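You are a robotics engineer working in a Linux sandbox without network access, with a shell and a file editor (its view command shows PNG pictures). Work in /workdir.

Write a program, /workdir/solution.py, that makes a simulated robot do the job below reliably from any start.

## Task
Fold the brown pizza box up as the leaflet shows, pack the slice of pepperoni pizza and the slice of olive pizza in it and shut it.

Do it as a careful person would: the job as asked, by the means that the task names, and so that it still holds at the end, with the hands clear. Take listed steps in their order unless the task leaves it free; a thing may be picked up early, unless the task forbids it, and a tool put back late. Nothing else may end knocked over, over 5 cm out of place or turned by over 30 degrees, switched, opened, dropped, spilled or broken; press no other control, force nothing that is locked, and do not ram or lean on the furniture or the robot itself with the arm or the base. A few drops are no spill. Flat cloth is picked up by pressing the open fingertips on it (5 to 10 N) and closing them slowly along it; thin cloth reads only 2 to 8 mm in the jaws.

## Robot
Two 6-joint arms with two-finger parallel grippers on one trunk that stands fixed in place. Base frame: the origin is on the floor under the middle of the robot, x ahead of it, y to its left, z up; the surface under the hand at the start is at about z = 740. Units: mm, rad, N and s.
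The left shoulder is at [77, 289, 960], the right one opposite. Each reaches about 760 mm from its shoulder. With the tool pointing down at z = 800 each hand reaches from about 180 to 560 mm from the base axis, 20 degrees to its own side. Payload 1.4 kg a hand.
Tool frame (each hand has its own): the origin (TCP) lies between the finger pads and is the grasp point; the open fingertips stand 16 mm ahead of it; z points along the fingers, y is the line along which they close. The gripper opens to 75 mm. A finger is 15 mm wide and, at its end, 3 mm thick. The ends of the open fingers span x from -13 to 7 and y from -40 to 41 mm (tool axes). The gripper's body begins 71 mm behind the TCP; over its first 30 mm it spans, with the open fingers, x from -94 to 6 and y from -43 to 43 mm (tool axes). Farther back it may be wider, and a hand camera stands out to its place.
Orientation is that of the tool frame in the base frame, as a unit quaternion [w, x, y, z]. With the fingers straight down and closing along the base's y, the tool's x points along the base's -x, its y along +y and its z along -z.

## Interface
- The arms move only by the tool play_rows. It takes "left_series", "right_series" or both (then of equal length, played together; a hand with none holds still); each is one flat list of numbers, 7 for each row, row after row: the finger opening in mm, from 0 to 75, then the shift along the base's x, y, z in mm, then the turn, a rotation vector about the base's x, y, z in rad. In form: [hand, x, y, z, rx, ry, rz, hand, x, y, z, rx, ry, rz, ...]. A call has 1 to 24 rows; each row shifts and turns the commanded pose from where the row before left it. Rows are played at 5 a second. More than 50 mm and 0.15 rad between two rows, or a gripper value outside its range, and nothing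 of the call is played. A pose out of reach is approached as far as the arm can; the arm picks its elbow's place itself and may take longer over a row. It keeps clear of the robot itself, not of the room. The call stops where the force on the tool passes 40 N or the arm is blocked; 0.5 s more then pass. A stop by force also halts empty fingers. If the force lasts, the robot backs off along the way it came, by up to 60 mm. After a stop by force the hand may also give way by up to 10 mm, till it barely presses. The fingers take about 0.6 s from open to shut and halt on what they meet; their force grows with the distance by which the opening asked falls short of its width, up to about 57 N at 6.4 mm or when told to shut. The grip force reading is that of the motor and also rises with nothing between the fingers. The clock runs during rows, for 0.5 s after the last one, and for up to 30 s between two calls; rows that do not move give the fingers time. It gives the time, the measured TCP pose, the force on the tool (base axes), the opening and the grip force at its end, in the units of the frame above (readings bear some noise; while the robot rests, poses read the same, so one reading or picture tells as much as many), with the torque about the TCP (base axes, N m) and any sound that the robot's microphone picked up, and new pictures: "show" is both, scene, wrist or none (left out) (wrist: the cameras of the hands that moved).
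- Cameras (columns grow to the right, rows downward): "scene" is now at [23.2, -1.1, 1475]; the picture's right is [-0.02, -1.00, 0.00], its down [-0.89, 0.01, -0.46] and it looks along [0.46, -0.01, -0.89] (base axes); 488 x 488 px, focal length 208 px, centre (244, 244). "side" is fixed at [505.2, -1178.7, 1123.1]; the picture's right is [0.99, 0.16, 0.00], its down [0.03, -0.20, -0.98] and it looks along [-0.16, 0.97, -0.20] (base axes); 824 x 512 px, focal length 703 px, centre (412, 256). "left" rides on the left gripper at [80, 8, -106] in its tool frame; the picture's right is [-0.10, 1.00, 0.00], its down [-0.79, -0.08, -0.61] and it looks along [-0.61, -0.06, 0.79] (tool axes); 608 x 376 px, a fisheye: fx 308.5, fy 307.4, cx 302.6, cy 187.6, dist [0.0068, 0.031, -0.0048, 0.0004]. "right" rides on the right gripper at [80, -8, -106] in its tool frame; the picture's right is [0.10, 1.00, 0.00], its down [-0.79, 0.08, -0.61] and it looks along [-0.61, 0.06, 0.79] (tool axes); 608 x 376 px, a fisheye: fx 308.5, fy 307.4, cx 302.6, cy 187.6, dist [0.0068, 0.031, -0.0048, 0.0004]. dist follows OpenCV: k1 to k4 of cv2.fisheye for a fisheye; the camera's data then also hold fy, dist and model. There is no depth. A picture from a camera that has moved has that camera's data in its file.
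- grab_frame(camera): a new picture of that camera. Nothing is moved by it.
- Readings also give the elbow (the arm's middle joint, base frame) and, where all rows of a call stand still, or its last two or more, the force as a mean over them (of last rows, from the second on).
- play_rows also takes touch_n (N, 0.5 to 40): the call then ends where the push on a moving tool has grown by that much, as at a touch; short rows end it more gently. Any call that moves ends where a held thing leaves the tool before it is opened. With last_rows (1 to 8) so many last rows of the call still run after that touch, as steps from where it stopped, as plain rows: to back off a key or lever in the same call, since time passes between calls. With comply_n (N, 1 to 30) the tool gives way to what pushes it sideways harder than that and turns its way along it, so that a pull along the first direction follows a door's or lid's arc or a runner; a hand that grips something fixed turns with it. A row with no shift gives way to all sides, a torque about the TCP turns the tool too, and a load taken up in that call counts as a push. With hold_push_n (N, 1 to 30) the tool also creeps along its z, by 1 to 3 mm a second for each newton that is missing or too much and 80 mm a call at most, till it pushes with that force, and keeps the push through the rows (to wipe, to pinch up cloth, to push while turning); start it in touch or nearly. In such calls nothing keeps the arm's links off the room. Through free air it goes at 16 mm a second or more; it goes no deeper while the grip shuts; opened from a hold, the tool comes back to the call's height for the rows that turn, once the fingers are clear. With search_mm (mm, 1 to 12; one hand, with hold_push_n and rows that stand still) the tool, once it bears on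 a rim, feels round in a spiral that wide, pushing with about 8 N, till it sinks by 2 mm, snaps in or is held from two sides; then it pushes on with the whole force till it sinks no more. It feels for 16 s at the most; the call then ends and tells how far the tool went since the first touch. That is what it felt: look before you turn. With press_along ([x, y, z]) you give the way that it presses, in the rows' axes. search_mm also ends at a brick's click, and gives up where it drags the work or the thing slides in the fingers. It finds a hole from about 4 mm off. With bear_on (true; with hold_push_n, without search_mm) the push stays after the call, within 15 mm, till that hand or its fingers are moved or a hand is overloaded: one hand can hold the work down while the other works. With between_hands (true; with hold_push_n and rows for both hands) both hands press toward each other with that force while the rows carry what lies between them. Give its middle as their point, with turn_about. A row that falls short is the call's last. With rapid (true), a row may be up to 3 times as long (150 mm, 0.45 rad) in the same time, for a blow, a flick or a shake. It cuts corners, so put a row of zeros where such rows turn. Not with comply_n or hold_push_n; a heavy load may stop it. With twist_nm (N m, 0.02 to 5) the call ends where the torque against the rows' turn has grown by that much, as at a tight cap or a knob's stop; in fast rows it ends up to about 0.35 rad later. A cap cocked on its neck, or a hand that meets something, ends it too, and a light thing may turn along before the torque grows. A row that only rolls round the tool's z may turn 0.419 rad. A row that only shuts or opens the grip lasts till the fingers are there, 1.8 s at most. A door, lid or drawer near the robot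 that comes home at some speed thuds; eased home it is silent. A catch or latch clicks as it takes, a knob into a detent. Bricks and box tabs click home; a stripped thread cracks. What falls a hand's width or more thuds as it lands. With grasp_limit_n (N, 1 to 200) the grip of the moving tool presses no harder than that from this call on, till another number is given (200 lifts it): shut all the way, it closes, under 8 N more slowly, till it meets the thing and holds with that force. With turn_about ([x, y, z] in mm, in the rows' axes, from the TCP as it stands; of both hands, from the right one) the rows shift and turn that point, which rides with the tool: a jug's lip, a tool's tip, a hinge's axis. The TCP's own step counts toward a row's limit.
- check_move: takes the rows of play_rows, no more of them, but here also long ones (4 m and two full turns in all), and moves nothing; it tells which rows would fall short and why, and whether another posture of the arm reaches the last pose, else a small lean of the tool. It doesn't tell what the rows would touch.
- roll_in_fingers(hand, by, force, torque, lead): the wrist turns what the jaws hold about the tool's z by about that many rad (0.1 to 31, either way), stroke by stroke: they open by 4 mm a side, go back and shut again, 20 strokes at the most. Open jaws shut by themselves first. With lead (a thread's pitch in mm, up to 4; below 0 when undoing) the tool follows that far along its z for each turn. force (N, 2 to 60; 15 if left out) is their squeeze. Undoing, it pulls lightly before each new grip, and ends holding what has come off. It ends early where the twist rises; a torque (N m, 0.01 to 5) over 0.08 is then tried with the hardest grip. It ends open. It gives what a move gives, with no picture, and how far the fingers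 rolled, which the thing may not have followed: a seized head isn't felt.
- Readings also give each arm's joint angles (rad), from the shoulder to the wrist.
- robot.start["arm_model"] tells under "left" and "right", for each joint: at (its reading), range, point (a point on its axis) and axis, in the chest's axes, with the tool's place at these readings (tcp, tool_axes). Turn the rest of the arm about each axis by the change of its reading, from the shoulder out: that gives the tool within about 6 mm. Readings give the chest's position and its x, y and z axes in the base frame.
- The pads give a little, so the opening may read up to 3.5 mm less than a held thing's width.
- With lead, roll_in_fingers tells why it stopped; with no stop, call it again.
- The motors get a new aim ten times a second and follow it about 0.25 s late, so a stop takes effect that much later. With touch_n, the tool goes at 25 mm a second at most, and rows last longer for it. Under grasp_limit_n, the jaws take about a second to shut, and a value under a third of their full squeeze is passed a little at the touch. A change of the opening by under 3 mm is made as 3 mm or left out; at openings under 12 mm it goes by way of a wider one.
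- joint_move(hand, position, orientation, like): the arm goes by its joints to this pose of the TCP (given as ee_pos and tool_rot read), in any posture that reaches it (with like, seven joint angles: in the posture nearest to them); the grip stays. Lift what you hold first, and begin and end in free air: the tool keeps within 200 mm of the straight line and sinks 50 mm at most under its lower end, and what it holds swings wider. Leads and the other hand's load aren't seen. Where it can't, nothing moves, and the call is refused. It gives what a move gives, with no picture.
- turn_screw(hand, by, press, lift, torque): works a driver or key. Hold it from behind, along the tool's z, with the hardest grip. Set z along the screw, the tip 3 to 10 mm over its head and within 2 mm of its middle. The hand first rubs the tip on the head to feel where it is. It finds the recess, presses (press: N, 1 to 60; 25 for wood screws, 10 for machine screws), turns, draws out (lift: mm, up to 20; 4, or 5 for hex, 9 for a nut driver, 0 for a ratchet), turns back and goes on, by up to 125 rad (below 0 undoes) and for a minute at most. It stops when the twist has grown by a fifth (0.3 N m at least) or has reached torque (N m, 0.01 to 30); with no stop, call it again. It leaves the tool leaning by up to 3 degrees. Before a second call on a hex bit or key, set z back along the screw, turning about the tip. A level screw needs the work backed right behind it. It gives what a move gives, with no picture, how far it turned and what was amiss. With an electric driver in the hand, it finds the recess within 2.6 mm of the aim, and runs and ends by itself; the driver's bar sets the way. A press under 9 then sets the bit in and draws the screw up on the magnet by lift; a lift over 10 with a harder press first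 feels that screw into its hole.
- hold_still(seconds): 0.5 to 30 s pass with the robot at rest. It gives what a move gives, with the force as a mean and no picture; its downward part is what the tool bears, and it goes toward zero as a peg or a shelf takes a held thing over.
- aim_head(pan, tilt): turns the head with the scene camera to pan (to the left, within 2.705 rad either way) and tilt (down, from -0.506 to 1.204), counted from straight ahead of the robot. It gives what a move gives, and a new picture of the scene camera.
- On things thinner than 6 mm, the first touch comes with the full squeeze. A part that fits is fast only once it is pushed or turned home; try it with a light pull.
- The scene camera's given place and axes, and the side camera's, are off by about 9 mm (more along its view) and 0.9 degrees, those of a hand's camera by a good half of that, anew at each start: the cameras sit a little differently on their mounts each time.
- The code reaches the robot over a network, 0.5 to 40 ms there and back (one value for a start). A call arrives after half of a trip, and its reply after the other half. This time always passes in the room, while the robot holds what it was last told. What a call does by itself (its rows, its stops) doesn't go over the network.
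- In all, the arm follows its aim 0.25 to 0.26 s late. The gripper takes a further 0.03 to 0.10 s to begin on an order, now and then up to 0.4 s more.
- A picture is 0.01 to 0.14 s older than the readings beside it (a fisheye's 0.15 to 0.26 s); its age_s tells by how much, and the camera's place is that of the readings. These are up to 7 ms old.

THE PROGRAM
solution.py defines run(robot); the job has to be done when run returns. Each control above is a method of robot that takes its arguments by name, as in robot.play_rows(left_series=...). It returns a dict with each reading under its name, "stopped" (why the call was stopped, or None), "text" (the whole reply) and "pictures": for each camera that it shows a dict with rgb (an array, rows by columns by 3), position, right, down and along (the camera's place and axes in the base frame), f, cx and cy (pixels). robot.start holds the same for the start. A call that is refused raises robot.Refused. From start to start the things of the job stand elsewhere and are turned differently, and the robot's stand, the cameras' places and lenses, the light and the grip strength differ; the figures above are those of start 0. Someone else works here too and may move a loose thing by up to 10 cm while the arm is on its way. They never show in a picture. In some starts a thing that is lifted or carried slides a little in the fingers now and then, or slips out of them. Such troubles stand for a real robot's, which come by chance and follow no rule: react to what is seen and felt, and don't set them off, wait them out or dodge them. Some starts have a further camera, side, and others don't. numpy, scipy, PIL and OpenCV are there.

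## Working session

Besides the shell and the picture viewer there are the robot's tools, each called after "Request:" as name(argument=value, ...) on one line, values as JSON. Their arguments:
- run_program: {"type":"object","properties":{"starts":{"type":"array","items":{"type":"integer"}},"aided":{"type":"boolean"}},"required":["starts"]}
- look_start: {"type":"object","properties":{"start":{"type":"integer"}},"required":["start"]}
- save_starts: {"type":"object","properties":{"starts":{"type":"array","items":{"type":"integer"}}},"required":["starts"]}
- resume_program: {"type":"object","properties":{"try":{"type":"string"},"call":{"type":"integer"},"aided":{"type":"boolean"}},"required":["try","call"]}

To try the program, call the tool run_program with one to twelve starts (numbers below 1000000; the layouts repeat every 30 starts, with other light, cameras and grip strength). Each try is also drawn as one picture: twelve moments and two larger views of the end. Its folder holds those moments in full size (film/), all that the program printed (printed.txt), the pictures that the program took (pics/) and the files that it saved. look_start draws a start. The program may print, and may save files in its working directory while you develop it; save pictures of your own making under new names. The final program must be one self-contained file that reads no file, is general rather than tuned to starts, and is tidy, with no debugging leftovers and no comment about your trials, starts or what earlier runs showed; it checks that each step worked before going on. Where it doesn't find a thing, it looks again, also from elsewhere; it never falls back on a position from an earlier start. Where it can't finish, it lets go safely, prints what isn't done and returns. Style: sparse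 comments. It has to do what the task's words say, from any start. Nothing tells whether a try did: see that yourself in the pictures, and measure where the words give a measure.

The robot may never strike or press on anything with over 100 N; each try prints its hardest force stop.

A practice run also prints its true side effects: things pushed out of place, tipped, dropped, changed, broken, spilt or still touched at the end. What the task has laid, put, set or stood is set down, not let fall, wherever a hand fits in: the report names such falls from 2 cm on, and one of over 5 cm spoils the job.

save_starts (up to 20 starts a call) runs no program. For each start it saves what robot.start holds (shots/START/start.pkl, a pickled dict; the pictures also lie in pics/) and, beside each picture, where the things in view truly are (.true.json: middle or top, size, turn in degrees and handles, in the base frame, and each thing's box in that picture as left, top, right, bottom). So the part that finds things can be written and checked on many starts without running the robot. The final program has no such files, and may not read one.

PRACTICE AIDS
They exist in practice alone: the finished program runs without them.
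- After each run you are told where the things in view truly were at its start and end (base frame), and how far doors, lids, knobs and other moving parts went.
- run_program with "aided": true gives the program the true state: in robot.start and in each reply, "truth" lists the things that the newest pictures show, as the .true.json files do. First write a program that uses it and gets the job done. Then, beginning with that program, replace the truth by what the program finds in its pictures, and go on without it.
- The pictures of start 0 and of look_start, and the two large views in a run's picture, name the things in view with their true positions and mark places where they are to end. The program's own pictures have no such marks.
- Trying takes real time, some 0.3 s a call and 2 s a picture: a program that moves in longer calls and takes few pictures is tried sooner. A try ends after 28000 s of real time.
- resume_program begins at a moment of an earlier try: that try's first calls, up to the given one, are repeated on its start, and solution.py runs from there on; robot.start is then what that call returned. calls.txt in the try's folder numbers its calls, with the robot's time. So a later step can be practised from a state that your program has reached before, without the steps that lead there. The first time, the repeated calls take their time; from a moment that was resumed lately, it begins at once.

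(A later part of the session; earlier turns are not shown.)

```bash
cd /workdir && sed -n 1,260p src/e_moves.py
```

```text
class Pose:
    """Fingertips, tool axes and opening in some frame, and the force and torque to press with."""

    def __init__(self, p, r, opening=0.0, force=(0, 0, 0), torque=(0, 0, 0)):
        self.p, self.r, self.opening, self.push = p, r, opening, vec(*force, *torque)

    def off(self, shift, opening=None):
        return Pose(self.p + shift, self.r, self.opening if opening is None else opening)

    def at(self, place):
        r = turn(Z, place[2])
        return Pose(vec(*place[:2], TABLE + CARD / 2) + r @ self.p, r @ self.r, self.opening,
                    r @ self.push[:3], r @ self.push[3:])


def upward(angle, sign=1):
    return vec(0, sign * np.cos(rad(angle)), np.sin(rad(angle)))


def along_folds(sign, lengths, angles):
    """A point on the outer face of the front (-1) or back (1) row of panels, and the way it folds."""
    sums = np.cumsum(angles)
    normal = upward(sums[-1] + 90, sign)
    point = sum(length * upward(angle, sign) for length, angle in zip(lengths, sums))
    return sign * 91.5 * Y + point - normal * CARD / 2, normal


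def on_inner(front, top, inner, reach):
    return along_folds(-1, (48.2, 6.8, reach), (front, top, inner))


def on_lid(back, lid, reach):
    return along_folds(1, (48.2, reach), (back, lid))


def on_flap(lid, flap, reach):
    return along_folds(1, (48.2, 173.1, reach), (90, lid, flap))


class Creaser:
    """One finger pins the card beside a crease while the other raises the panel beyond it."""

    def __init__(self, hinge, along, flip, pitch):
        _, point, self.out, _ = PANELS[hinge]
        self.axis, self.pitch = cross(self.out, Z), pitch
        self.point = point + along * self.axis + (6 * abs(np.sin(rad(pitch))) - CARD / 2) * Z
        self.heading = deg(np.arctan2(self.axis[1], self.axis[0])) + flip
        self.cost = abs(pitch) + abs(along) / 20

    @classmethod
    def ways(cls, hinge):
        return [cls(hinge, *way) for way in grid((-30, 0, 30), (0, 180), (-10, 0, 10, 20))]

    def pose(self, lean, width, back, height=CARD, opening=None, press=0, roll=0, pull=0, share=1):
        r = attitude(self.heading, self.out * lean, self.pitch)
        half = r[:, 1] * np.sign(r[:, 1] @ self.out) * (width / 2 + 1.25)
        return Pose(self.point - back * self.out + height * Z + half, r,
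                    width if opening is None else opening, -press * Z - pull * self.out,
                    cross(half * share, press * Z) + roll * self.axis)

    def views(self):
        """From straight above, a low fold looks like none; it shows better from beyond its edge."""
        return [Viewer(self.pose(0, 75, back, 75), back / 8) for back in (-20, 0, 22, 60)]

    def keys(self):
        return [self.pose(5.5, 75, 22, 75), self.pose(5.5, 75, 22, press=18, share=0),
                self.pose(-33, 62, 20, press=23, roll=270, pull=3),
                self.pose(-33, 50, 46, press=23, roll=250, pull=3),
                self.pose(-25, 28, 46, press=23, roll=-60, pull=3)]


class Sweeper:
    """The shut fingertips swing an ear in; only their very end touches it, low down."""

    EDGES = unit(grid((0, -0.88), (-0.25, 0.25), [-1]))

    def __init__(self, hinge, side_frame, reach, heading, twist, lean):
        self.hinge, self.frame, self.reach = hinge, side_frame, reach
        self.heading, self.twist, self.lean = heading, twist, lean
        self.path = [self.pose(angle) for angle in np.linspace(-12, EAR_FOLD, 5)]
        self.cost = np.mean([deg(np.arccos(-pose.r[2, 2])) for pose in self.path]) / 3 + abs(twist) / 60

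    @classmethod
    def ways(cls, hinge, folds):
        """An ear that is bent already resists less, so the soft wrist swings wider."""
        frame = panel_frames(None, folds)[PANELS[hinge][0]]
        reach = 41 if folds[HINGES.index(hinge)] < 0.2 else 36
        return [cls(hinge, frame, reach, *way, lean) for way in grid(range(0, 360, 30), range(-90, 91, 45))
                for lean in ((0, 0), (0, 16), (0, -16), (0, -32), (-18, 0))]

    def pose(self, angle, force=1.4):
        _, point, out, _ = PANELS[self.hinge]
        (p, r), axis = self.frame, cross(out, Z)
        ear = r @ turn(axis, rad(angle))
        tool = attitude(self.heading + self.twist * angle / EAR_FOLD, self.lean)
        ahead = unit(r @ turn(axis, rad(max(angle, 15)))[:, 2] * vec(1, 1, 0))
        for _ in range(2):
            edge = max(self.EDGES @ tool.T, key=ahead.dot)
            over = np.arcsin(edge @ ahead) + rad(np.interp(angle, [45, 120], [3, -8]))
            tool = turn(unit(cross(ahead, edge)), max(0, over)) @ tool
        behind = CARD / 2 + np.abs(ear[:, 2] @ tool) @ vec(6, 2.5, 0)
        reach = np.interp(angle, [15, 55], [46, self.reach])
        tip = p + r @ vec(99.5 * self.hinge[1], point[1], 0) + reach * ear @ out - behind * ear[:, 2]
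        return Pose(tip, tool, force=force * ear[:, 2])

    def hover(self, angle):
        return self.pose(angle).off(vec(16 * self.hinge[1], 0, 70))

    def keys(self):
        return [self.hover(-12), *self.path]


class Presser:
    """The shut fingertips press on one spot."""

    LEANS = [(0, 0)] + [size * turn(Z, rad(angle))[:2, 0] for size in (18, 36)
                        for angle in range(0, 360, 45)]

    def __init__(self, spot, heading, lean, cost):
        self.spot, self.r, self.cost = spot, attitude(heading, lean), cost + norm(lean) / 12

    @classmethod
    def ways(cls, spots, best):
        return [cls(vec(*spot, 2), heading, lean, norm(spot - best[:2]) / 60)
                for spot in spots for heading in range(0, 360, 60) for lean in cls.LEANS]

    def clears_walls(self):
        hull = self.spot + (FINGER[:, None] * grid([1], (1, -1), (0.7, 1))).reshape(-1, 3) @ self.r.T
        return np.abs(hull[hull[:, 2] < 56, :2]).max() < 76

    def pose(self, height=0, force=0):
        return Pose(self.spot + height * Z, self.r, force=-force * Z)

    def keys(self):
        return [self.pose(0, 20)]


class Pincher:
    """Grips a side wall, or the doubled front wall, from above."""

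    def __init__(self, wall, along, flip, lean):
        self.wall, self.along, self.flip, self.lean = wall, along, flip, lean
        self.cost = abs(lean) / 10

    @classmethod
    def ways(cls, walls):
        return [cls(wall, *way) for wall in walls
                for way in grid((-35, 0, 35), (0, 180), (-30, -15, 0, 15, 30))]

    def pose(self, height, opening=0.0, force=(0, 0, 0), wall=None, aside=0):
        wall = wall or self.wall
        _, point, out, _ = PANELS[wall]
        axis = np.abs(cross(out, Z))
        p = point + axis * self.along + out * (aside - 3.4 * (wall == "front")) + height * Z
        return Pose(p, attitude(90 * axis[1] + self.flip, axis * self.lean), opening, force)

    def keys(self):
        return [self.pose(72, 45), self.pose(14)]


class SideHolder(Pincher):
    """Holds first one side wall, then the other, upright while the front wall is rolled."""

    @classmethod
    def ways(cls):
        ways = [cls(("side", -1), *way) for way in grid((22, 30, 38, 45, 55), (0, 180), (5, 15, 25, 33, 40))]
        for way in ways:
            way.cost = abs(way.lean - 15) / 10 + abs(way.along - 40) / 20
        return [way for way in ways if way.along + way.lean < (72 if way.flip else 40)]

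    def keys(self):
        press, far = (0, -3, -20), ("side", 1)
        return [self.pose(28), *[self.pose(4, 0, press)] * 3, self.pose(72, 45),
                self.pose(72, 45, wall=far), *[self.pose(4, 0, press, far)] * 3]


class Hoister(Pincher):
    """Lifts the lid by a wing, so near to its crease that only the back wall's crease gives."""

    @classmethod
    def ways(cls, wings):
        ways = []
        for wing, along, lean, top, last in product(wings, (-40, -20), (0, 20), (58, 66, 74), (25, 40)):
            ways.append(cls(wing, along, 180, lean))
            ways[-1].top, ways[-1].last, ways[-1].cost = top, last, along / 12 - top / 4
        return ways

    def raised(self, angle, force=0):
        spin, crease = turn(X, rad(angle)), PANELS["back"][1]
        r = attitude(270, (0, np.interp(angle, [0, self.top], [self.lean, self.last]) - angle))
        return Pose(crease + spin @ (self.pose(22).p - crease) + 8 * r[:, 2], r, force=force * spin[:, 2])

    def keys(self):
        return [self.pose(72, 45), *(self.raised(share * self.top, 3) for share in (0, 0.5, 1, 1))]


class Crosswise:
    """A hand whose jaws open along the box, so that its pads lie along the cross creases."""

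    OFFSETS, PITCHES, USUAL = (-40, -20, 0, 20), (0, 10, 20, 30), (0, 0)

    def __init__(self, offset, flip, pitch):
        self.offset, self.flip, self.pitch = offset, flip, -pitch if flip else pitch
        self.cost = abs(offset - self.USUAL[0]) / 15 + abs(pitch - self.USUAL[1]) / 5 + flip / 60

    @classmethod
    def ways(cls):
        return [cls(*way) for way in grid(cls.OFFSETS, (0, 180), cls.PITCHES)]

    def pose(self, point, lean, width=0.0, finger=0, force=(0, 0, 0)):
        """The front (-1) or the back (1) fingertip at a point."""
        half = finger * width / 2 * upward(-lean)
        p = point + self.offset * X - half + 6 * abs(np.sin(rad(self.pitch))) * upward(90 - lean)
        return Pose(p, attitude(self.flip, (0, lean), self.pitch), width, force, cross(half, Z * force[2]))


class Roller(Crosswise):
    """Raises the front wall and rolls the inner wall over the ears."""

    OFFSETS, PITCHES, USUAL = (-42, -22, 0, 20), (5, 15, 22, 29, 36), (-22, 15)

    @property
    def tab(self):
        return 2.7 * (abs(self.offset) > 30)

    def under(self, y, z, force=(0, 0, 0)):
        return self.pose(vec(0, y - self.tab, z), -36, force=force)

    def raising(self, angle):
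        edge, normal = on_inner(angle, 8, 7, 44.5 + self.tab)
        return self.pose(edge - 12.5 * upward(max(angle + 15, 63), -1) - 2.5 * Y,
                         np.interp(angle, [10, 60], [-36, -30]),
                         force=2.3 * normal + np.interp(angle, [10, 50], [2, 0]) * Y)

    def rolling(self, top, inner, reach, lean, force, width=None, front=90.5):
        point, normal = on_inner(front, top, inner, reach)
        jaws = upward(-lean)
        point = point - 2.5 * jaws * (normal @ jaws > 0) - 1.5 * upward(90 - lean)
        width = width or max((point[1] + 92.9) / jaws[1], 8.4)
        return self.pose(point, lean, width, 1, normal * force if np.isscalar(force) else force)

    def bent(self, inner=16, out=0):
        """Drawn outward, the ridge creases further although the ears hold the inner wall up."""
        pose = self.rolling(46, inner, 32, -38, (0, -out, -7))
        pose.p += out * vec(0, -18, -9)
        return pose

    def rolled(self, angle):
        top = min(angle - 13, 97)
        return self.rolling(top, angle - top, np.interp(angle, [60, 100], [32, 39]),
                            np.interp(angle, [60, 100, 160], [-38, -30, 3]),
                            vec(0, 6, -4) + np.interp(angle, [100, 160], [0, 1]) * vec(0, -3, 2))

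    def squeezing(self, lean, opening):
        return self.pose(vec(0, -92.9 + max(opening, 9) / 2, 14), lean, opening, force=(0, 1, -1))

    def keys(self):
        return [self.under(-208, 6), self.raising(50), self.raising(90), *[self.bent()] * 3,
                self.rolled(110), self.rolled(160), self.rolled(160).off(60 * Z, 35)]
```

```bash
cd /workdir && ls -d runs/* 2>/dev/null | tail -5; ls | head -40; cat dev/lg.sh; cat dev/harness.py
```

```text
runs/071_start75
runs/072_start0
runs/073_start0
runs/074_start75
runs/075_start75
dev
exp
old
pics
runs
shots
solution.py
src
start0
#!/bin/bash
# lg.sh run-glob from to
awk -v a=$2 -v b=$3 '{n=$1; if($1=="!")n=$2; if($1 ~ /^[LG][0-9]/)n=substr($1,2); if(n+0>=a && n+0<=b) print}' /workdir/runs/$1/log.txt | sed 's/^ *//; s/\. / /g; s/\.\]/]/g; s/\[ /[/g' | cut -c1-${4:-170}
import pickle,time,os,builtins,traceback
np.set_printoptions(precision=1,suppress=True,linewidth=200)
def print(*a,**k):
    with open('log.txt','a') as f: builtins.print(*a,file=f)
TN={'front':'front wall','top':'wall top','inner':'inner wall','back':'back wall','lid':'lid','flap':'lid flap'}
for _s,_n in((1,'right'),(-1,'left')):
    TN.update({('side',_s):_n+' side',('front ear',_s):_n+' front ear',('back ear',_s):_n+' back ear',('wing',_s):_n+' lid wing'})
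def short(n): return n if isinstance(n,str) else ''.join(w[0] for w in n[0].split())+('+' if n[1]>0 else '-')
class Abort(Exception): pass
class Spy:
    KNOWN=('stopped','text','clock','truth','pictures','taken','chest','head pan','left_','right_','left joints allow','right joints allow','stops so far')
    def __init__(s,robot,n=0):
        s.r=robot;s.start=robot.start;s.Refused=robot.Refused;s.n=n;s.A={};s.job=None;s.note(robot.start)
    def note(s,r):
        s.clock=r.get('clock',0);s.last=r;s.T={t['name']:t for t in r.get('truth',[])}
        s.live={h:s.T['brown pizza box '+TN[h]]['now'] for h in HINGES if 'brown pizza box '+TN[h] in s.T}
        ch={h:v for h,v in s.live.items() if abs(v-s.A.get(h,0))>1.5};s.A.update(ch);return ch
    def place(s):
        b=s.T.get('brown pizza box')
        if not b: return None
        a=[(np.array(s.T['brown pizza box '+TN[h]]['pivot'][:2]),PANELS[h][1][:2]) for h in('front','back',('side',1),('side',-1)) if h in s.live]+[(np.array(b['centre'][:2]),np.zeros(2))]
        return least_squares(lambda x:np.r_[np.concatenate([x[:2]+turn(Z,x[2])[:2,:2]@q-p for p,q in a]),deg(x[2])-b['yaw']],[*b['centre'][:2],rad(b['yaw'])]).x
    def __getattr__(s,name):
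        f=getattr(s.r,name)
        def g(**kw):
            try: r=f(**kw)
            except s.Refused as e:
                print('! refused',name,e);raise
            s.n+=1;ch=s.note(r)
            if r.get('stopped'): print(f'! {s.n}',r['stopped'][:110])
            for k in r:
                if not k.startswith(s.KNOWN): print(f'! {s.n}',k,str(r[k])[:120])
            if name=='play_rows' and s.job:
                st=[x for x in traceback.extract_stack()[:-1] if x.name not in('play','slice_picture','settle','visit','look','glance','viewpoint','insist','still_picture','box_picture')][-1];b=s.T.get('brown pizza box',{});B=turn(Z,s.job.box.x[2]);o=''
                for a in s.job.arms.values():
                    a.read(r)
                    if a.side+'_series' in kw: o+=f" {a.side[0]}{np.round((a.pose()[0]-vec(*s.job.box.x[:2],741.4))@B)} lag{a.lag()@B} w{a.width} g{r.get(a.side+'_grip_force')} F{np.round(a.force@B)}"
                print(f'    {s.n} {st.name}:{st.lineno}{re.sub(r"  +"," ",o)} |',' '.join(f'{short(h)}={v:.0f}' for h,v in ch.items()) if st.name not in('seat_tabs','exp') else ' '.join(f'{s.live.get(h,-1):.1f}' for h in(*FRONT,*SIDES,*FRONT_EARS))+' tab%.2f/%.2f'%tuple(sum(l*upward(a,-1) for l,a in zip((48.2,6.8,49.2),np.cumsum([s.live.get(h,0) for h in FRONT])))[1:]),*map(int,b.get('centre',[])),b.get('yaw'),b.get('tilt'))
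            if STRICT and ('held thing' not in (r.get('stopped') or 'held thing') or any('out of reach' in k for k in r)): raise Abort('stop')
            return r
        return g
class Dev(Job):
    offset=None
    def play(s,**k):
        while FINE and traceback.extract_stack()[-2].name==FINE and any(len(a.rows)>2 for a in s.arms.values()):
            rest={a:a.rows[2:] for a in s.arms.values()}
            for a in rest: del a.rows[2:]
            super().play(**k)
            for a in rest: a.rows=rest[a]
        super().play(**k)
        if FAILAT and s.robot.n>=FAILAT[0]:
            del FAILAT[0]
            for a in s.arms.values(): s.take_up(a);a.forget_plan()
            raise Failed('injected')
    def picture(s,camera):
        v=super().picture(camera);r=s.robot;os.makedirs('v',exist_ok=True);pic=dict(r.last['pictures'][camera]);cv2.imwrite(f'v/{r.n:04d}_{camera}.jpg',pic.pop('rgb')[...,::-1],[1,97,cv2.IMWRITE_JPEG_SAMPLING_FACTOR,0x111111])
        v.rec=dict(n=r.n,cam=camera,pic=pic,x=s.box.x.copy(),cov=s.box.cov.astype('f8'),arms={k:(a.q,a.drift,a.width) for k,a in s.arms.items()},live=r.live,A=dict(r.A),place=r.place(),offset=s.offset,board=s.board,T={k:t for k,t in r.T.items() if 'pizza box ' not in k or 'leaflet' in k},by=[x.name for x in traceback.extract_stack()[-7:-1] if x.name not in('glance','still_picture')],hinges=None)
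        pickle.dump(v.rec,open(f'v/{r.n:04d}.pkl','wb'));return v
    def track(s,view,hinges=(),held=False):
        view.rec.update(hinges=hinges,held=held,fixed=set(s.box.fixed));pickle.dump(view.rec,open(f'v/{view.rec["n"]:04d}.pkl','wb'))
        w=s.box.locate(view,hinges,held);ok=w>0.3;r=s.robot;o=f'  L{r.n} {view.name[0]} {"ok" if ok else "NO"}{w:.2f}';t=r.place();bad=False
        if t is not None and s.offset is not None:
            e=(s.box.place-t-s.offset)*vec(1,1,57.3);o+=f' e{e}'
            if np.abs(e*vec(1,1,2)).max()>7:
                bad=True
                if RESCUE: s.box.adopt(np.r_[t+s.offset,s.box.folds,view.rec['x'][17:]],s.box.cov)
        for h,v in r.live.items():
            d=s.box.angle(h)-v
            if h in hinges or abs(d)>4: o+=f' {short(h)}={v:.0f}{d:+.0f}'
            if abs(d)>4:
                bad|=abs(d)>9
                if RESCUE: s.box.expect(h,v,1.5)
        print(o,'BAD' if bad else '');return ok or RESCUE
    def turned_out(s,arm,hoped,*feared):
        real=s.box.recognise;r=s.robot
        def spied(view,states,h):
            view.rec.update(states=states,fixed=set(s.box.fixed));pickle.dump(view.rec,open(f'v/{view.rec["n"]:04d}.pkl','wb'))
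            st=real(view,states,h);t=r.place()
            print(f'  L{r.n} recognise',None if st is None else states.index(st),'' if t is None or s.offset is None else (s.box.place-t-s.offset)*vec(1,1,57.3),*[f'{short(h)}={s.box.angle(h):.0f}/{r.A.get(h,0):.0f}' for h in hoped]);return st
        s.box.recognise=spied
        try: return super().turned_out(arm,hoped,*feared)
        finally: del s.box.recognise
    def seat_tabs(s,arm,way):
        s.extra=(arm.side,vars(way));save(s,7.5);super().seat_tabs(arm,way)
    def true_slice(s,kind):
        t=s.robot.T.get(f'slice of {kind} pizza')
        if kind==UPTURNED: t=next((dict(t,yaw=t['yaw']+180) for k,t in s.robot.T.items() if 'slice' in k and t['tilt']>150),None)
        if t is None or s.offset is None: return None
        p=vec(*t['centre'][:2],0)-vec(*s.origin[:2],0);return vec(*(turn(Z,s.offset[2])@p)[:2]+s.origin[:2]+s.offset[:2],rad(t['yaw'])+s.offset[2])
    def survey(s):
        ok=super().survey();print('  survey',ok);r=s.robot;t=r.place()
        if t is not None: s.origin=t;s.offset=s.box.place-t;print('  offset',s.offset*vec(1,1,57.3))
        print('  box',s.box.place*vec(1,1,57.3),'board',s.board*vec(1,1,57.3),'leaflet',s.things[0][0],'edge',s.edge[0][0].round(),s.edge[1]);return ok
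    def prepare(s,*a,**k):
        t=time.process_time();o=super().prepare(*a,**k);n=len(o)//2
        print('  plan',s.box.place*vec(1,1,57.3),*[f'{x.side[0]}:{type(w).__name__}'+','.join(f'{k[:3]}{np.round(v)}' for k,v in vars(w).items() if k in('offset','flip','pitch','along','lean','heading','twist','grip','berth','cost')) for x,w in zip(o[:n],o[n:])],f'{time.process_time()-t:.0f}s');return o
    def carry(s,arm,way,path):
        print('  carry',arm.side[0],getattr(way,'wall','drag'),path[0]*vec(1,1,57.3),path[-1]*vec(1,1,57.3));super().carry(arm,way,path)
    def report(s,e):
        s.planner.caution=0 if isinstance(e,OutOfReach) else min(s.planner.caution+5,12)
        print('!',s.robot.n,'FAILED',str(e)[:50],*[f'{x.name}:{x.lineno}' for x in traceback.extract_tb(e.__traceback__)][1:])
        if STRICT: raise Abort('failed')
    def check_surroundings(s,views):
        old=s.board,s.leaflet;super().check_surroundings(views)
        for n,a,b in zip(('board','leaflet'),old,(s.board,s.leaflet)):
            if a is not None and a is not b: print('!',s.robot.n,'MOVED',n,a,b)
def flat(o): return {k:v for k,v in vars(o).items() if k not in('robot','arms','left','right','box','chain','planner')}
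uid=time.time()
def save(job,i):
    spy=job.robot;r=spy.last;name=f'ck{i}' if i%1==0 else f'ck{i}_{spy.n}'
    pickle.dump((tuple(r['left_joint angles'])+tuple(r['right_joint angles'])+(r['clock'],),uid,name),open(name+'.key','wb'))
    pickle.dump((spy.n,i,dict(spy.start,pictures={k:dict(p,rgb=p['rgb'][:2,:2]) for k,p in spy.start['pictures'].items()}),spy.A,[flat(o) for o in(job,job.left,job.right,job.box)]),open(name+'.pkl','wb'))
def run(robot):
    spy=Spy(robot);first=0;key=tuple(robot.start['left_joint angles'])+tuple(robot.start['right_joint angles'])+(robot.start['clock'],)
    if robot.start['clock']>1:
        import glob
        C=[pickle.load(open(f,'rb')) for f in glob.glob('/workdir/runs/*/ck*.key')];_,run_,k=min((np.abs(np.array(c[0])-key).sum(),c[1],c[2]) for c in C)
        f=[f for f in glob.glob('/workdir/runs/*/ck*.key') if pickle.load(open(f,'rb'))[1:]==(run_,k)][0]
        spy.n,first,spy.start,spy.A,D=pickle.load(open(f[:-3]+'pkl','rb'));job=Dev(spy);print('RESUMED',f)
        for o,d in zip((job,job.left,job.right,job.box),D): vars(o).update(d)
        job.things=[leaflet_block(job.leaflet),*board_blocks(job.board)]
    else: job=Dev(spy)
    real=find_slice
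    def spied(view,kind,floor,*a):
        p,m=real(view,kind,floor,*a);t=job.true_slice(kind);e=None if t is None else vec(*(p-t)[:2],deg(wrap(p[2]-t[2])));print(f'  S{spy.n}',kind,p*vec(1,1,57.3),f'{m:.2f}',e)
        return (t,1) if RESCUE and t is not None and np.abs(e).max()>14 else (p,m)
    globals()['find_slice']=spied
    real2=gauge_slice
    def spied2(view,kind,place,floor,sq):
        p,m=real2(view,kind,place,floor,sq);t=job.true_slice(kind);T=spy.T.get(f'slice of {kind} pizza',{})
        view.rec.update(gauge=(kind,place,floor));pickle.dump(view.rec,open(f'v/{view.rec["n"]:04d}.pkl','wb'))
        print(f'  G{spy.n}',kind,f'{m:.2f} sq{sq} floor {floor:.0f} moved',within(place,p)*vec(1,1,57.3),'err',None if t is None else vec(*(p-t)[:2],deg(wrap(p[2]-t[2]))),T.get('centre',[0,0,749])[2]-749,T.get('tilt'));return p,m
    globals()['gauge_slice']=spied2
    spy.job=job
    try:
        if 'exp' in globals(): return exp(job)
        for i,step in enumerate(job.steps()):
            if i<first: continue
            if i>=LAST: break
            if i>first:
                job.left.wait(1);job.play();save(job,i)
            print(f'STEP {i} call {spy.n} {spy.clock:.0f}s cpu{time.process_time():.0f}',step[0]);job.achieve(*step)
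        job.finish()
        print('END done',spy.n,spy.clock)
    except Exception as e:
        print('END',spy.n,repr(e),[f'{x.name}:{x.lineno}' for x in traceback.extract_tb(e.__traceback__)][1:])
        if not STRICT: job.finish()
    spy.grab_frame(camera='scene');print('FINAL',' '.join(f'{short(h)}={v:.0f}' for h,v in {**spy.A,**spy.live}.items()))
```

```bash
cd /workdir && cat src/d_rig.py src/b_arm.py
```

```text
def attitude(heading, lean=(0, 0), pitch=0):
    """The tool pointing down; the wrist goes over by lean, and back from its heading by pitch."""
    over = rot_exp(rad(vec(-lean[1], lean[0], 0)))
    return over @ turn(Z, rad(heading)) @ DOWN @ turn(Y, -rad(pitch))


def block(p, r, low, high):
    low, high = vec(*low), vec(*high)
    return p + r @ (low + high) / 2, r, (high - low) / 2


def gap(balls, radii, blocks):
    """The least distance between each stack of balls and some blocks."""
    least = np.full(balls.shape[:-2], 1e3)
    for centre, r, half in blocks:
        d = np.abs((balls - centre) @ r) - half
        far = norm(np.maximum(d, 0), axis=-1) + np.minimum(d.max(-1), 0) - radii
        least = np.minimum(least, far.min(-1))
    return least


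def gap_between(a, b):
    square = dot(a, a)[..., None] + dot(b, b)[..., None, :] - 2 * a @ b.swapaxes(-1, -2)
    return (np.sqrt(np.abs(square)) - Chain.RADII[:, None] - Chain.RADII).min((-1, -2))


def card_blocks(frames):
    return [block(p, r, PANELS[name][3].min(0) - 1.4 * Z, PANELS[name][3].max(0) + 1.4 * Z)
            for name, (p, r) in frames.items()]


TRUNK = [block(np.zeros(3), np.eye(3), (-165, -435, 793), (165, 435, 860)),
         block(np.zeros(3), np.eye(3), (-100, -350, 860), (105, 350, 1500))]
TOP = block(np.zeros(3), np.eye(3), (0, -1e3, 0), (1e3, 1e3, TABLE))
SOFT = 4
PARKED = vec(-0.7, 0.05, 1.75, 1.34, 1.57, -0.7)
FINGER = np.vstack([grid((8, -8), (-2, 5), [2]), grid((8, -52), (-2, 24), [-48]),
                    grid((8, -94), (-2, 36), [-68])])


class Rig:
    """Both arms and the cameras."""

    def __init__(self, robot):
        self.robot = robot
        self.left, self.right = Arm(robot.start, "left"), Arm(robot.start, "right")
        self.arms = {"left": self.left, "right": self.right}
        self.box = Tracker(self.arms)
        self.things, self.edge, self.clicks = [], (np.zeros(3), -X), 0
        self.random = np.random.default_rng(1)

    def other(self, arm):
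        return self.right if arm is self.left else self.left

    def room(self, arm, q):
        """How much more than the usual distance the arm keeps from everything."""
        other, true = self.other(arm), arm.balls(q)
        told = arm.chain.balls(q, arm.opening)
        return np.min([
            gap(told[..., :-6, :], Chain.RADII[:-6], TRUNK) - 22,
            gap_between(told, other.chain.balls(other.last_aim(), other.opening)) - 35,
            gap_between(true, other.balls(other.q_plan)) - 25,
            gap(true, Chain.RADII, [TOP, *self.things, *card_blocks(self.box.frames())]) - 30],
            axis=0)

    def route(self, arm, goal):
        """Plan a clear way to some joint angles."""
        start, share = arm.q_plan, np.linspace(0, 1, 16)[:, None]
        ends = np.minimum(self.room(arm, np.array([start, goal])) - 3, 0)
        allowed = np.r_[ends[0] * (1 - share[:, 0]), ends[1] * share[:, 0]]
        for spread in (0.1, 0.25, 0.5, 0.8):
            stray = self.random.normal(0, spread, (120, 6)) * self.random.random((120, 1)) ** 0.5
            stray[0] = 0
            via = np.clip((start + goal) / 2 + stray, arm.chain.low + 0.25, arm.chain.high - 0.25)
            ways = np.concatenate([start + (via - start)[:, None] * share,
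                                   via[:, None] + (goal - via)[:, None] * share], 1)
            clear = (self.room(arm, ways) >= allowed).all(1)
            if clear.any():
                best = via[np.where(clear, norm(stray, axis=1), np.inf).argmin()]
                for a, b in ((start, best), (best, goal)):
                    count = int(np.abs(b - a).max() / 0.1) + 1
                    for t in np.arange(1, count + 1) / count:
                        arm.add(a + (b - a) * t)
                return
        raise Failed(f"there is no clear way for the {arm.side} arm")

    def play(self, **options):
        while any(arm.rows for arm in self.arms.values()):
            moving = {arm: list(arm.rows) for arm in self.arms.values() if arm.rows}
            count = min(24, max(len(rows) for rows in moving.values()))
            series = {arm.side + "_series": arm.series(count) for arm in moving}
            try:
                reply = self.read(self.robot.play_rows(**series, **options))
            except self.robot.Refused as refusal:
                reply = {"stopped": str(refusal)}
            why = reply["stopped"] or "".join(f"{key} {reply[key]}" for key in reply if "out of reach" in key)
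            if why:
                row = self.row_to_resume(why)
                for arm in self.arms.values():
                    rest = moving.get(arm, [])[row - 1:] or [(arm.q_told, arm.opening)]
                    self.take_up(arm)
                    arm.resume(rest)
                if not row:
                    for arm in self.arms.values():
                        arm.forget_plan()
                    raise Failed(why)

    def row_to_resume(self, why):
        """The row from which a call can go on, or 0; a hand too near the robot first steps aside."""
        loose = re.search(r"row (\d+).*held thing left", why)
        if loose and not (self.left.load or self.right.load):
            return int(loose[1])
        near = re.search(r"(left|right) hand out of reach.*?row (\d+): the arm would meet the (\w+)", why)
        if near and norm(self.arms[near[1]].aside) < 15:
            arm = self.arms[near[1]]
            arm.aside = arm.aside + 6 * (arm.sign * Y if near[3] == "other" else X)
            return int(near[2])
        return 0

    def take_up(self, arm):
        """After a stop, tell the arm the pose that it has, so that its aim is known again."""
        arm.q_told = np.clip(arm.q, arm.chain.low + 0.03, arm.chain.high - 0.03)
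        p, r = arm.told = arm.chain.pose(arm.q_told)
        with suppress(self.robot.Refused):
            self.read(self.robot.joint_move(
                hand=arm.side, position=(p - TIP * r[:, 2]).tolist(), like=np.insert(arm.q, 2, 0).tolist(),
                orientation=np.roll(Rotation.from_matrix(r).as_quat(), 1).tolist()))

    def read(self, reply):
        for arm in self.arms.values():
            arm.read(reply)
        self.clicks += str(reply.get("heard")).count("click")
        return reply

    def settle(self, arm, within=1.5):
        self.play()
        for _ in range(3):
            if norm(arm.lag()) < within:
                break
            arm.trim()
            arm.wait(1)
            self.play()

    def insist(self, *arms):
        """Push a little harder where the card holds the fingers back."""
        self.play()
        for _ in range(2):
            if max(norm(arm.lag()) for arm in arms) < 3:
                break
            for arm in arms:
                force = np.clip(arm.push[:3] + arm.lag() * vec(0.17, 0.17, 0.35), -7, 7)
                arm.line(push=np.r_[force, arm.push[3:]])
                arm.wait(1)
            self.play()

    def clench(self, arm, force=200):
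        """Shut the fingers till they meet something or each other."""
        for _ in range(8):
            before = arm.width
            arm.grip(0, 4)
            self.play(grasp_limit_n=force)
            if arm.width < 3.5 or abs(arm.width - before) < 1:
                break

    def move(self, arm, pose, place=None, **pace):
        pose = pose.at(self.box.place if place is None else place)
        arm.line(pose.p, pose.r, pose.opening, pose.push, **pace)

    def travel(self, arm, goal, **options):
        self.route(arm, goal)
        self.play(**options)
        if arm.aside.any():
            arm.aside = np.zeros(3)
            arm.wait(1)
            self.play()

    def visit(self, arm, pose, place=None):
        pose = pose.at(self.box.place if place is None else place)
        goal, room = arm.solve(pose.p, pose.r)
        if room < -0.25:
            raise Failed(f"a pose is out of the {arm.side} arm's reach")
        arm.push, arm.opening = np.zeros(6), pose.opening
        self.play()
        self.travel(arm, goal, grasp_limit_n=SOFT if arm.load else 200)

    def park(self, arm):
        if np.abs(arm.q_plan - PARKED).max() > 0.02:
            arm.push = np.zeros(6)
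            self.travel(arm, PARKED)

    def picture(self, camera):
        """A new picture, in which the robot's own parts are marked."""
        view = self.box.aim(View(self.robot.grab_frame(camera=camera)["pictures"][camera], camera))
        around = unit(grid(*[(-1, 0, 1)] * 3))
        if camera == "scene":
            view.paint(view.free, TRUNK[0][0] + np.sign(around) * (TRUNK[0][2] + vec(8, 8, -20)) - 20 * Z, 0)
        for arm in self.arms.values():
            p, r = arm.pose()
            for side in (1, -1):
                view.paint(view.free, p + (FINGER + arm.width / 2 * Y) * vec(1, side, 1) @ r.T, 0)
            view.paint(view.free, p + grid((8, -45, -96), (-68, 0, 68), (-68, -90)) @ r.T, 0)
            if arm.side != camera:
                balls = arm.balls(arm.q)[:, None] + around * (Chain.RADII[:, None, None] + 4)
                upper = arm.chain.frames(arm.q)[2][1:3, None] + 48 * around
                for part in (balls[8:13], balls[12:15], balls[[12, 15, 16, 17]], balls[17:23], upper):
                    view.paint(view.free, part.reshape(-1, 3), 0)
        return view
LINK_MASS = vec(1.47, 0.98, 0.47, 0.40, 0.75)
STIFFNESS = vec(80, 80, 80, 10, 10, 10) * 1e3
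JOINT_MARGIN = vec(0.1, 0.1, 0.1, 0.08, 0.1, 0.06)
HOME = vec(0.4, 0.7, 1.5, 0.9, 1.57, 0.0)


class Arm:
    """One arm: its error model, its planned rows, and the pose that it was last told."""

    # Joint offsets, joint gains, backlash, shift of the base, shift and turn of the camera.
    MEAN = np.r_[np.zeros(12), vec(-3, -1, 0, -1, 0, -1.5) / 1e3, np.zeros(9)]
    SPREAD = np.r_[vec(20, 25, 25, 45, 45, 50) / 1e3, np.full(6, 0.01), np.full(6, 0.0012),
                   2, 2, 4, np.full(3, 6.0), np.full(3, 0.009)]

    def __init__(self, start, side):
        self.side, self.sign = side, 1 if side == "left" else -1
        self.chain = Chain(start, side)
        self.errors = self.MEAN.copy()
        self.read(start)
        self.told = self.chain.pose(self.q)
        self.q_told, self.q_plan = self.q.copy(), self.q.copy()
        self.drift, self.trail, self.rows = np.zeros(6), np.zeros((2, 6)), []
        self.opening, self.push, self.aside, self.load = 75.0, np.zeros(6), np.zeros(3), None
        view = View(start["pictures"][side], side)
        w, x, y, z = start[side + "_tool_rot"]
        r = Rotation.from_quat([x, y, z, w]).as_matrix()
        self.mount = r.T @ (view.p - start[side + "_ee_pos"]) - TIP * Z, r.T @ view.r

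    def read(self, reply):
        self.q = np.array(reply[self.side + "_joint angles"])[JOINTS]
        self.width = reply[self.side + "_width"]
        self.force = vec(*reply.get(self.side + "_mean force", reply[self.side + "_force"]))

    def true_joints(self, q, errors):
        return q + errors[:6] + errors[6:12] * (q - HOME) + errors[12:18] * self.drift

    def pose(self, q=None, errors=None):
        errors = self.errors if errors is None else errors
        p, r = self.chain.pose(self.true_joints(self.q if q is None else q, errors))
        return p + errors[18:21], r

    def lag(self):
        return self.pose(self.q_plan)[0] - self.pose()[0]

    def balls(self, q, opening=None):
        opening = self.opening if opening is None else opening
        return self.chain.balls(self.true_joints(q, self.errors), opening) + self.errors[18:21]

    def camera(self, q=None, errors=None):
        errors = self.errors if errors is None else errors
        p, r = self.pose(q, errors)
        return p + r @ (self.mount[0] + errors[21:24]), r @ rot_exp(errors[24:]) @ self.mount[1]

    def solve(self, p, r):
        """Joint readings for stacked true poses, and the room (rad) to the nearest limit."""
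        e, chain = self.errors, self.chain
        q, spare = chain.solve(p - e[18:21], r)
        q = (q - self.true_joints(np.zeros(6), e)) / (1 + e[6:12])
        room = np.minimum(q - chain.low, chain.high - q) - JOINT_MARGIN
        return q, np.minimum(room.min(-1), (spare - 6) / 100)

    def dead_band(self, q):
        """How far each joint trails its aim through friction."""
        p, r, points, axes = self.chain.frames(q)
        centres = np.vstack([(points[1:4] + points[2:5]) / 2, points[5], p + r @ vec(-35, 0, -100)])
        load = abs(LINK_MASS @ cross(centres - points[1], 9.81e-3 * Z) @ axes[1])
        return vec(5, 3 + 2.1 * load, 15, 13, 10, 9) / 1e3

    def lead(self, q):
        band = self.dead_band(q) + np.where(self.drift > 0, *self.trail)
        return self.drift * band + self.chain.torques(q, self.push) / STIFFNESS

    def last_aim(self):
        return self.rows[-1][0] if self.rows else self.q_told

    def add_aim(self, aim):
        aim = np.clip(aim, self.chain.low + 0.03, self.chain.high - 0.03)
        last = self.last_aim()
        (p0, r0), (p1, r1) = self.chain.pose(last), self.chain.pose(aim)
        count = int(max(norm(p1 - p0) / 45, norm(rot_log(r1 @ r0.T)) / 0.135)) + 1
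        self.rows += [(last + (aim - last) * (i + 1) / count, self.opening) for i in range(count)]

    def add(self, q):
        self.drift = np.clip(self.drift + (q - self.q_plan) / 0.002, -1, 1)
        self.q_plan = q
        self.add_aim(q + self.lead(q))

    def line(self, p=None, r=None, opening=None, push=None, step=30.0, rows=1):
        """Plan a straight move of the fingertips; push is the force to press with at its end."""
        p0, r0 = self.pose(self.q_plan)
        p, r = p0 if p is None else p, r0 if r is None else r
        spin = rot_log(r @ r0.T)
        pushes = self.push, self.push if push is None else np.r_[push, 0, 0, 0][:6]
        openings = self.opening, self.opening if opening is None else opening
        harder = norm(pushes[1][:3]) - norm(pushes[0][:3])
        count = int(np.ceil(max(rows, norm(p - p0) / step, norm(spin) / 0.11, harder / 3)))
        for t in np.arange(1, count + 1) / count:
            self.push = pushes[0] + (pushes[1] - pushes[0]) * t
            self.opening = openings[0] + (openings[1] - openings[0]) * t
            q, room = self.solve(p0 + (p - p0) * t, rot_exp(spin * t) @ r0)
            if room < -0.25:
                raise Failed(f"a pose is out of the {self.side} arm's reach")
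            self.add(q)

    def shift(self, by, **options):
        self.line(self.pose(self.q_plan)[0] + by, **options)

    def withdraw(self, distance, opening=None):
        """Stop pressing, open, and draw the fingers back along themselves."""
        self.line(push=np.zeros(3), rows=2)
        if opening is not None:
            self.grip(opening)
        self.shift(-distance * self.pose(self.q_plan)[1][:, 2], step=15)

    def retreat(self):
        """Let go and draw back as far as the arm can, along the fingers and then upward."""
        with suppress(Failed):
            self.withdraw(30, min(75, self.width + 25) if self.width > 1.5 else None)
        with suppress(Failed):
            self.shift(45 * Z, step=15)

    def grip(self, opening, rows=3):
        self.opening = opening
        self.wait(rows)

    def wait(self, rows):
        self.rows += [(self.last_aim(), self.opening)] * rows

    def trim(self):
        """Learn from what the joints still lack, and plan a row that takes it up."""
        error = self.q_plan - self.q
        self.trail += np.array([self.drift > 0.9, self.drift < -0.9]) * error * self.drift
        self.trail = np.clip(self.trail, -0.4 * self.dead_band(self.q), 0.6 * self.dead_band(self.q))
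        self.drift = np.where(np.abs(error) > 0.003, np.sign(error), self.drift)
        self.add_aim(self.q_plan + self.lead(self.q_plan))

    def series(self, count):
        self.wait(max(0, count - len(self.rows)))
        values = []
        for self.q_told, opening in self.rows[:count]:
            p, r = self.chain.pose(self.q_told)
            p = p + self.aside
            shift = p - TIP * r[:, 2] - self.told[0] + TIP * self.told[1][:, 2]
            values += [np.clip(opening, 0, 75), *shift, *rot_log(r @ self.told[1].T)]
            self.told = p, r
        del self.rows[:count]
        return [float(v) for v in values]

    def resume(self, rows):
        """Go on with these rows from where a stop has left the arm."""
        aim, opening = rows[0]
        self.rows = [(q, opening) for q in np.linspace(self.q_told, aim, 9)[1:]] + rows[1:]

    def forget_plan(self):
        self.rows, self.push, self.drift, self.aside = [], np.zeros(6), np.zeros(6), np.zeros(3)
        self.q_plan = self.q.copy()
```

```bash
cd /workdir && grep -h "seat_tabs\|heard" runs/074_start75/log.txt | head -30 | sed 's/^ *//; s/\. / /g; s/\.\]/]/g; s/\[ /[/g' | cut -c1-170; echo; grep -h "seat_tabs\|heard\|latch" runs/075_start75/log.txt | sed 's/^ *//; s/\. / /g; s/\.\]/]/g; s/\[ /[/g' | cut -c1-190
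```

```text
409 seat_tabs:2224 r[-37 -85 25] lag[-5.3 -3.2 -9 ] w9.9 g30.5 F[1 5 3] | 89.9 68.9 110.8 90.9 88.2 89.6 89.7 tab6.60/1.46 346 262 741 -3.0 0
410 seat_tabs:2228 r[-38 -85 22] lag[-4.1 -3.3 -6.8] w9.5 g33.7 F[-2 -7 4] | 90.5 78.8 101.6 90.9 88.7 90.0 90.0 tab6.33/0.27 345 262 741 -3.0 0
411 seat_tabs:2232 r[-40 -87 18] lag[-1.5 -0.8 -2.7] w9.5 g33.5 F[0 -2 20] | 90.5 78.8 101.6 90.9 88.7 90.0 90.0 tab6.33/0.27 345 262 741 -3.0 0
412 seat_tabs:2232 r[-40 -88 18] lag[-2.4 -0.1 -2.4] w9.5 g22.1 F[-1 -3 20] | 90.5 78.9 101.5 90.9 88.7 90.0 90.0 tab6.33/0.26 345 262 741 -3.0 0
413 seat_tabs:2232 r[-40 -87 20] lag[-2.1 -1.4 -4.1] w9.9 g11.4 F[-0 -4 16] | 90.5 79.0 101.4 90.9 88.7 90.0 90.0 tab6.33/0.24 345 262 741 -3.0 0
414 seat_tabs:2232 r[-40 -87 20] lag[-2.5 -1.7 -4.3] w9.9 g11.5 F[-1 -3 14] | 90.5 79.0 101.4 90.9 88.7 90.0 90.0 tab6.33/0.24 345 262 741 -3.0 0
415 seat_tabs:2232 r[-38 -86 22] lag[-4.2 -2.1 -6 ] w9.9 g6.2 F[-0 -2 10] | 90.4 79.1 101.3 90.9 88.7 89.9 89.9 tab6.34/0.24 345 262 741 -3.0 0
416 seat_tabs:2232 r[-38 -86 22] lag[-4.2 -2.1 -6 ] w9.9 g6.7 F[-0 0 11] | 90.4 79.1 101.3 90.9 88.7 89.9 89.9 tab6.34/0.24 345 262 741 -3.0 0
417 seat_tabs:2232 r[-38 -86 21] lag[-4.2 -2.2 -5.9] w9.9 g4.7 F[-0 -0 10] | 90.4 79.1 101.3 90.9 88.7 89.9 89.9 tab6.34/0.24 345 262 741 -3.0 0
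418 seat_tabs:2234 r[-51 -83 71] lag[-6.8 -0.4 3.8] w34.6 g0.0 F[-1 1 -1] | 89.5 78.7 100.3 90.9 88.6 89.6 89.8 tab7.52/0.41 345 262 741 -3.0 0
430 latch:2239 l[-2 -87 87] lag[0.7 -0.9 -0.2] w74.9 g0.1 F[0 -0 1] |  342 262 741 -4.0 0
433 latch:2242 l[-5 -85 67] lag[4.7 -1.3 -0.4] w0.0 g40.3 F[-0 0 0] |  342 262 741 -4.0 0
434 latch:2242 l[5 -87 69] lag[-5.3 0.3 -2.5] w0.0 g39.6 F[-1 0 -1] |  342 262 741 -4.0 0
435 latch:2242 l[-1 -86 67] lag[2.1 -0.5 -0.2] w0.0 g40.3 F[0 0 -0] |  342 262 741 -4.0 0
436 latch:2242 l[-2 -86 64] lag[2.1 -0.2 2 ] w0.0 g40.2 F[-1 -0 1] |  342 262 741 -4.0 0
! 437 heard click, click
437 latch:2246 l[-6 -84 48] lag[5.8 -2.5 3.4] w0.0 g40.6 F[0 1 24] | front=89 top=90 inner=89 342 262 742 -4.0 0
438 latch:2248 l[2 -87 90] lag[-1.9 0.7 1.1] w0.0 g40.6 F[0 0 -1] |  342 262 742 -4.0 0
```

```bash
cd /workdir && for r in 069_start60 069_start65 069_start66 069_start76 069_start78; do echo $r; grep -h "plan.*Roller" runs/$r/log.txt | tail -1 | cut -c1-170; grep -h "seat_tabs\|heard" runs/$r/log.txt | sed 's/^ *//; s/\. / /g; s/\.\]/]/g; s/\[ /[/g; s/seat_tabs//' | cut -c1-150; done
```

```text
069_start60
  plan [366.  262.1  16.6] r:Rolleroff-42.0,fli0.0,pit29.0,cos4.0 l:SideHolderalo55.0,fli180.0,lea5.0,cos2.0 5s
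! 493 heard click, click
069_start65
  plan [390.2 156.7  -0.5] r:Rolleroff-42.0,fli0.0,pit15.0,cos1.0 l:SideHolderalo30.0,fli180.0,lea40.0,cos3.0 0s
! 427 heard click, click
069_start66
  plan [414.9 251.   36.2] r:Rolleroff-42.0,fli0.0,pit29.0,cos4.0 l:SideHolderalo55.0,fli180.0,lea15.0,cos1.0 6s
! 417 heard click, click
069_start76
  plan [391.3 191.6   0.6] r:Rolleroff-42.0,fli0.0,pit22.0,cos3.0 l:SideHolderalo30.0,fli180.0,lea40.0,cos3.0 0s
! 425 heard click, click
069_start78
  plan [396.2 217.2   1.5] r:Rolleroff-42.0,fli0.0,pit22.0,cos3.0 l:SideHolderalo30.0,fli180.0,lea40.0,cos3.0 0s
! 426 heard click, click
```

```bash
cd /workdir && dev/lg.sh 069_start60 486 500 165; echo; dev/lg.sh 069_start66 409 424 165; echo; dev/lg.sh 074_start75 400 420 165
```

```text
487 roll_front:2193 l[81 53 1] lag[-0.3 1.3 0.3] w2.4 g23.3 F[-1 4 18] r[-44 -80 21] lag[2 -1.6 -8.5] w20.2 g39.4 F[-2 -9 6] | top=88 inner=72 354 261 741 16.0 0
488 roll_front:2199 r[-43 -86 22] lag[1.2 -2.5 -5.5] w9.4 g35.8 F[3 4 1] | top=69 inner=111 fe+=90 s-=88 354 261 741 15.0 0
489 roll_front:2203 r[-43 -86 22] lag[0.8 -1.9 -4.9] w9.2 g34.3 F[-4 -6 3] | top=72 inner=108 355 261 741 16.0 0
490 roll_front:2207 r[-45 -87 21] lag[2.7 -0.7 -3.8] w9.2 g34.7 F[-3 -4 20] |  355 261 741 16.0 0
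491 roll_front:2207 r[-45 -88 20] lag[3.4 -0.1 -2.6] w9.4 g23.7 F[-3 -3 21] | top=74 inner=107 355 261 741 16.0 0
492 roll_front:2207 r[-44 -88 16] lag[1.7 -0.5 1.2] w9.8 g13.6 F[-1 -2 14] | top=79 inner=101 355 261 741 16.0 0
! 493 heard click, click
493 roll_front:2207 r[-43 -87 12] lag[1 -0.7 4.9] w10.0 g7.0 F[-1 -1 8] |  355 261 741 16.0 0
494 roll_front:2207 r[-43 -87 12] lag[0.7 -0.7 5.1] w10.0 g6.8 F[-1 -2 5] |  355 261 741 16.0 0
495 roll_front:2207 r[-43 -87 12] lag[0.7 -0.7 5.1] w10.0 g7.4 F[-1 -2 5] |  355 261 741 16.0 0
496 roll_front:2207 r[-43 -87 12] lag[0.7 -0.7 5.1] w10.0 g5.4 F[-1 -2 4] |  355 261 741 16.0 0
497 roll_front:2209 r[-71 -80 77] lag[-0.7 -3.6 -6.1] w34.6 g0.0 F[1 3 0] | inner=100 355 261 741 16.0 0
498 park:1189 r[-313 -687 229] lag[-26.4 -0.9 3 ] w34.6 g0.0 F[1 -3 1] |  355 261 741 16.0 0
499 park:1189 r[-340 -688 233] lag[0.3 0.4 -1.6] w34.6 g0.0 F[-1 -2 1] |  355 261 741 16.0 0
500 fold_front:2117 l[85 58 67] lag[-4.5 1.6 -1.5] w35.4 g0.0 F[0 -0 -1] |  355 261 742 16.0 0

! 409 stopped in row 12 (right hand): the held thing left the tool; the commanded pose is now the measured one
409 roll_front:2193 l[86 54 5] lag[1.3 0.1 -0.2] w2.5 g23.7 F[0 2 5] r[-54 -75 20] lag[11.9 -6.6 -7.1] w28.1 g3.2 F[-1 -1 4] | inner=51 430 252 741 36.0 0
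412 roll_front:2193 l[84 54 2] lag[3.5 0.2 2.8] w2.5 g23.5 F[2 3 13] r[-54 -75 18] lag[12.2 -6.4 -5.3] w23.8 g13.4 F[-6 -4 5] | inner=59 430 252 741 36.0 0
413 roll_front:2199 r[-54 -86 18] lag[12.2 -2.5 -0.9] w9.0 g36.4 F[1 2 3] | top=70 inner=110 s-=88 430 252 741 36.0 0
414 roll_front:2203 r[-51 -87 19] lag[8.7 -0.7 -2 ] w9.0 g40.1 F[-6 -4 3] | top=73 inner=107 432 251 741 37.0 0
415 roll_front:2207 r[-55 -85 12] lag[12.7 -3.1 5.2] w9.0 g35.6 F[-1 -1 20] |  432 251 741 37.0 0
416 roll_front:2207 r[-55 -86 11] lag[13.5 -2.2 6 ] w9.4 g21.1 F[-0 -0 20] | top=78 inner=103 432 251 741 37.0 0
! 417 heard click, click
417 roll_front:2207 r[-53 -86 13] lag[10.6 -2 3.8] w9.7 g13.3 F[-3 -1 14] | top=80 inner=100 432 251 741 37.0 0
418 roll_front:2207 r[-52 -87 14] lag[9.5 -0.9 3 ] w10.1 g7.9 F[-2 -1 9] |  432 251 741 37.0 0
419 roll_front:2207 r[-51 -88 15] lag[8.7 -0.1 2.3] w10.1 g8.0 F[-4 -1 6] |  433 251 741 37.0 0
420 roll_front:2207 r[-51 -88 15] lag[8.7 -0 2.3] w10.4 g6.3 F[-2 -1 5] |  433 251 741 37.0 0
421 roll_front:2207 r[-50 -88 15] lag[8.2 -0.2 1.5] w10.4 g5.7 F[-2 -1 6] |  433 251 741 37.0 0
422 roll_front:2209 r[-75 -84 70] lag[3.4 0.9 0.7] w35.3 g0.1 F[4 1 -0] |  433 251 741 37.0 0
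423 park:1189 r[-499 -498 214] lag[-86.3 30.7 17.9] w35.3 g0.0 F[1 -2 0] |  433 251 741 37.0 0
424 park:1189 r[-590 -462 235] lag[4.9 -5.6 -2.6] w35.3 g0.1 F[0 -1 0] |  433 251 741 37.0 0

400 roll_front:2221 r[-39 -87 26] lag[-3 -1.8 -10.7] w9.5 g35.8 F[1 4 3] | top=66 inner=113 350 262 741 -2.0 0
401 roll_front:2225 r[-41 -87 24] lag[-0.8 -1.7 -8.3] w9.1 g33.5 F[-2 -8 5] | top=72 inner=108 350 263 741 -3.0 0
402 roll_front:2229 r[-45 -88 20] lag[2.6 -0.4 -4.9] w9.1 g34.1 F[0 -3 21] |  350 263 741 -3.0 0
403 roll_front:2229 r[-44 -87 21] lag[2.4 -0.9 -5.2] w9.5 g22.1 F[0 -2 21] |  350 263 741 -3.0 0
404 roll_front:2229 r[-44 -87 21] lag[2 -1.1 -5.8] w9.5 g11.5 F[-1 -3 18] |  350 263 741 -3.0 0
405 roll_front:2229 r[-43 -87 22] lag[1.5 -1.2 -6.5] w9.5 g11.5 F[-1 -5 13] |  350 263 741 -3.0 0
406 roll_front:2229 r[-42 -87 23] lag[-0.2 -0.9 -7.6] w9.9 g6.6 F[-1 -5 9] |  350 263 741 -3.0 0
407 roll_front:2229 r[-42 -87 23] lag[-0.2 -0.9 -7.6] w9.9 g7.0 F[-1 -5 9] |  350 263 741 -3.0 0
408 roll_front:2229 r[-42 -87 23] lag[-0.2 -1 -7.5] w9.9 g5.8 F[-0 -3 9] |  350 263 741 -3.0 0
409 roll_front:2231 r[-54 -81 79] lag[-4.1 -2.2 -3.6] w34.6 g0.1 F[-0 -1 -1] | top=70 350 263 741 -3.0 0
410 travel:1190 r[124 -584 202] lag[-222.2 -167.6 29.4] w34.6 g0.1 F[3 -0 0] |  350 262 741 -3.0 0
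411 travel:1190 r[-97 -752 232] lag[-0.9 0.1 -1.2] w34.6 g0.1 F[1 -0 1] | front=52 top=50 inner=58 s-=79 fe-=86 350 262 741 -3.0 0
412 fold_front:2139 l[91 58 68] lag[-0.5 0.4 -3.3] w35.3 g0.1 F[-0 0 -1] | s+=78 346 263 742 -3.0 0
413 travel:1190 l[5 -25 146] lag[4.7 1.8 -0.7] w74.9 g0.1 F[1 -0 0] |  346 263 742 -3.0 0
414 turned_out:1884 l[6 -22 147] lag[3.8 -0.6 -1.4] w74.9 g0.0 F[1 -0 1] |  346 263 742 -3.0 0
L415 recognise 1 [0.2 -0.9 -0.2] front=49/52 top=49/50 inner=60/58 s+=77/78 s-=81/79 fe+=88/90 fe-=83/86
417 travel:1190 l[90 34 72] lag[2 -1.4 0.1] w44.8 g0.1 F[-1 -1 -0] |  346 263 742 -3.0 0
418 pinch:1993 l[91 34 73] lag[0.4 -1.2 -0.4] w44.8 g0.0 F[-2 -0 0] |  346 263 742 -3.0 0
L419 l ok0.75 e[-0.1 -1.2 -0.3] 
420 pinch:1996 l[92 35 68] lag[0.6 0.5 -1.4] w44.8 g0.1 F[-1 0 0] |  346 263 742 -3.0 0
```

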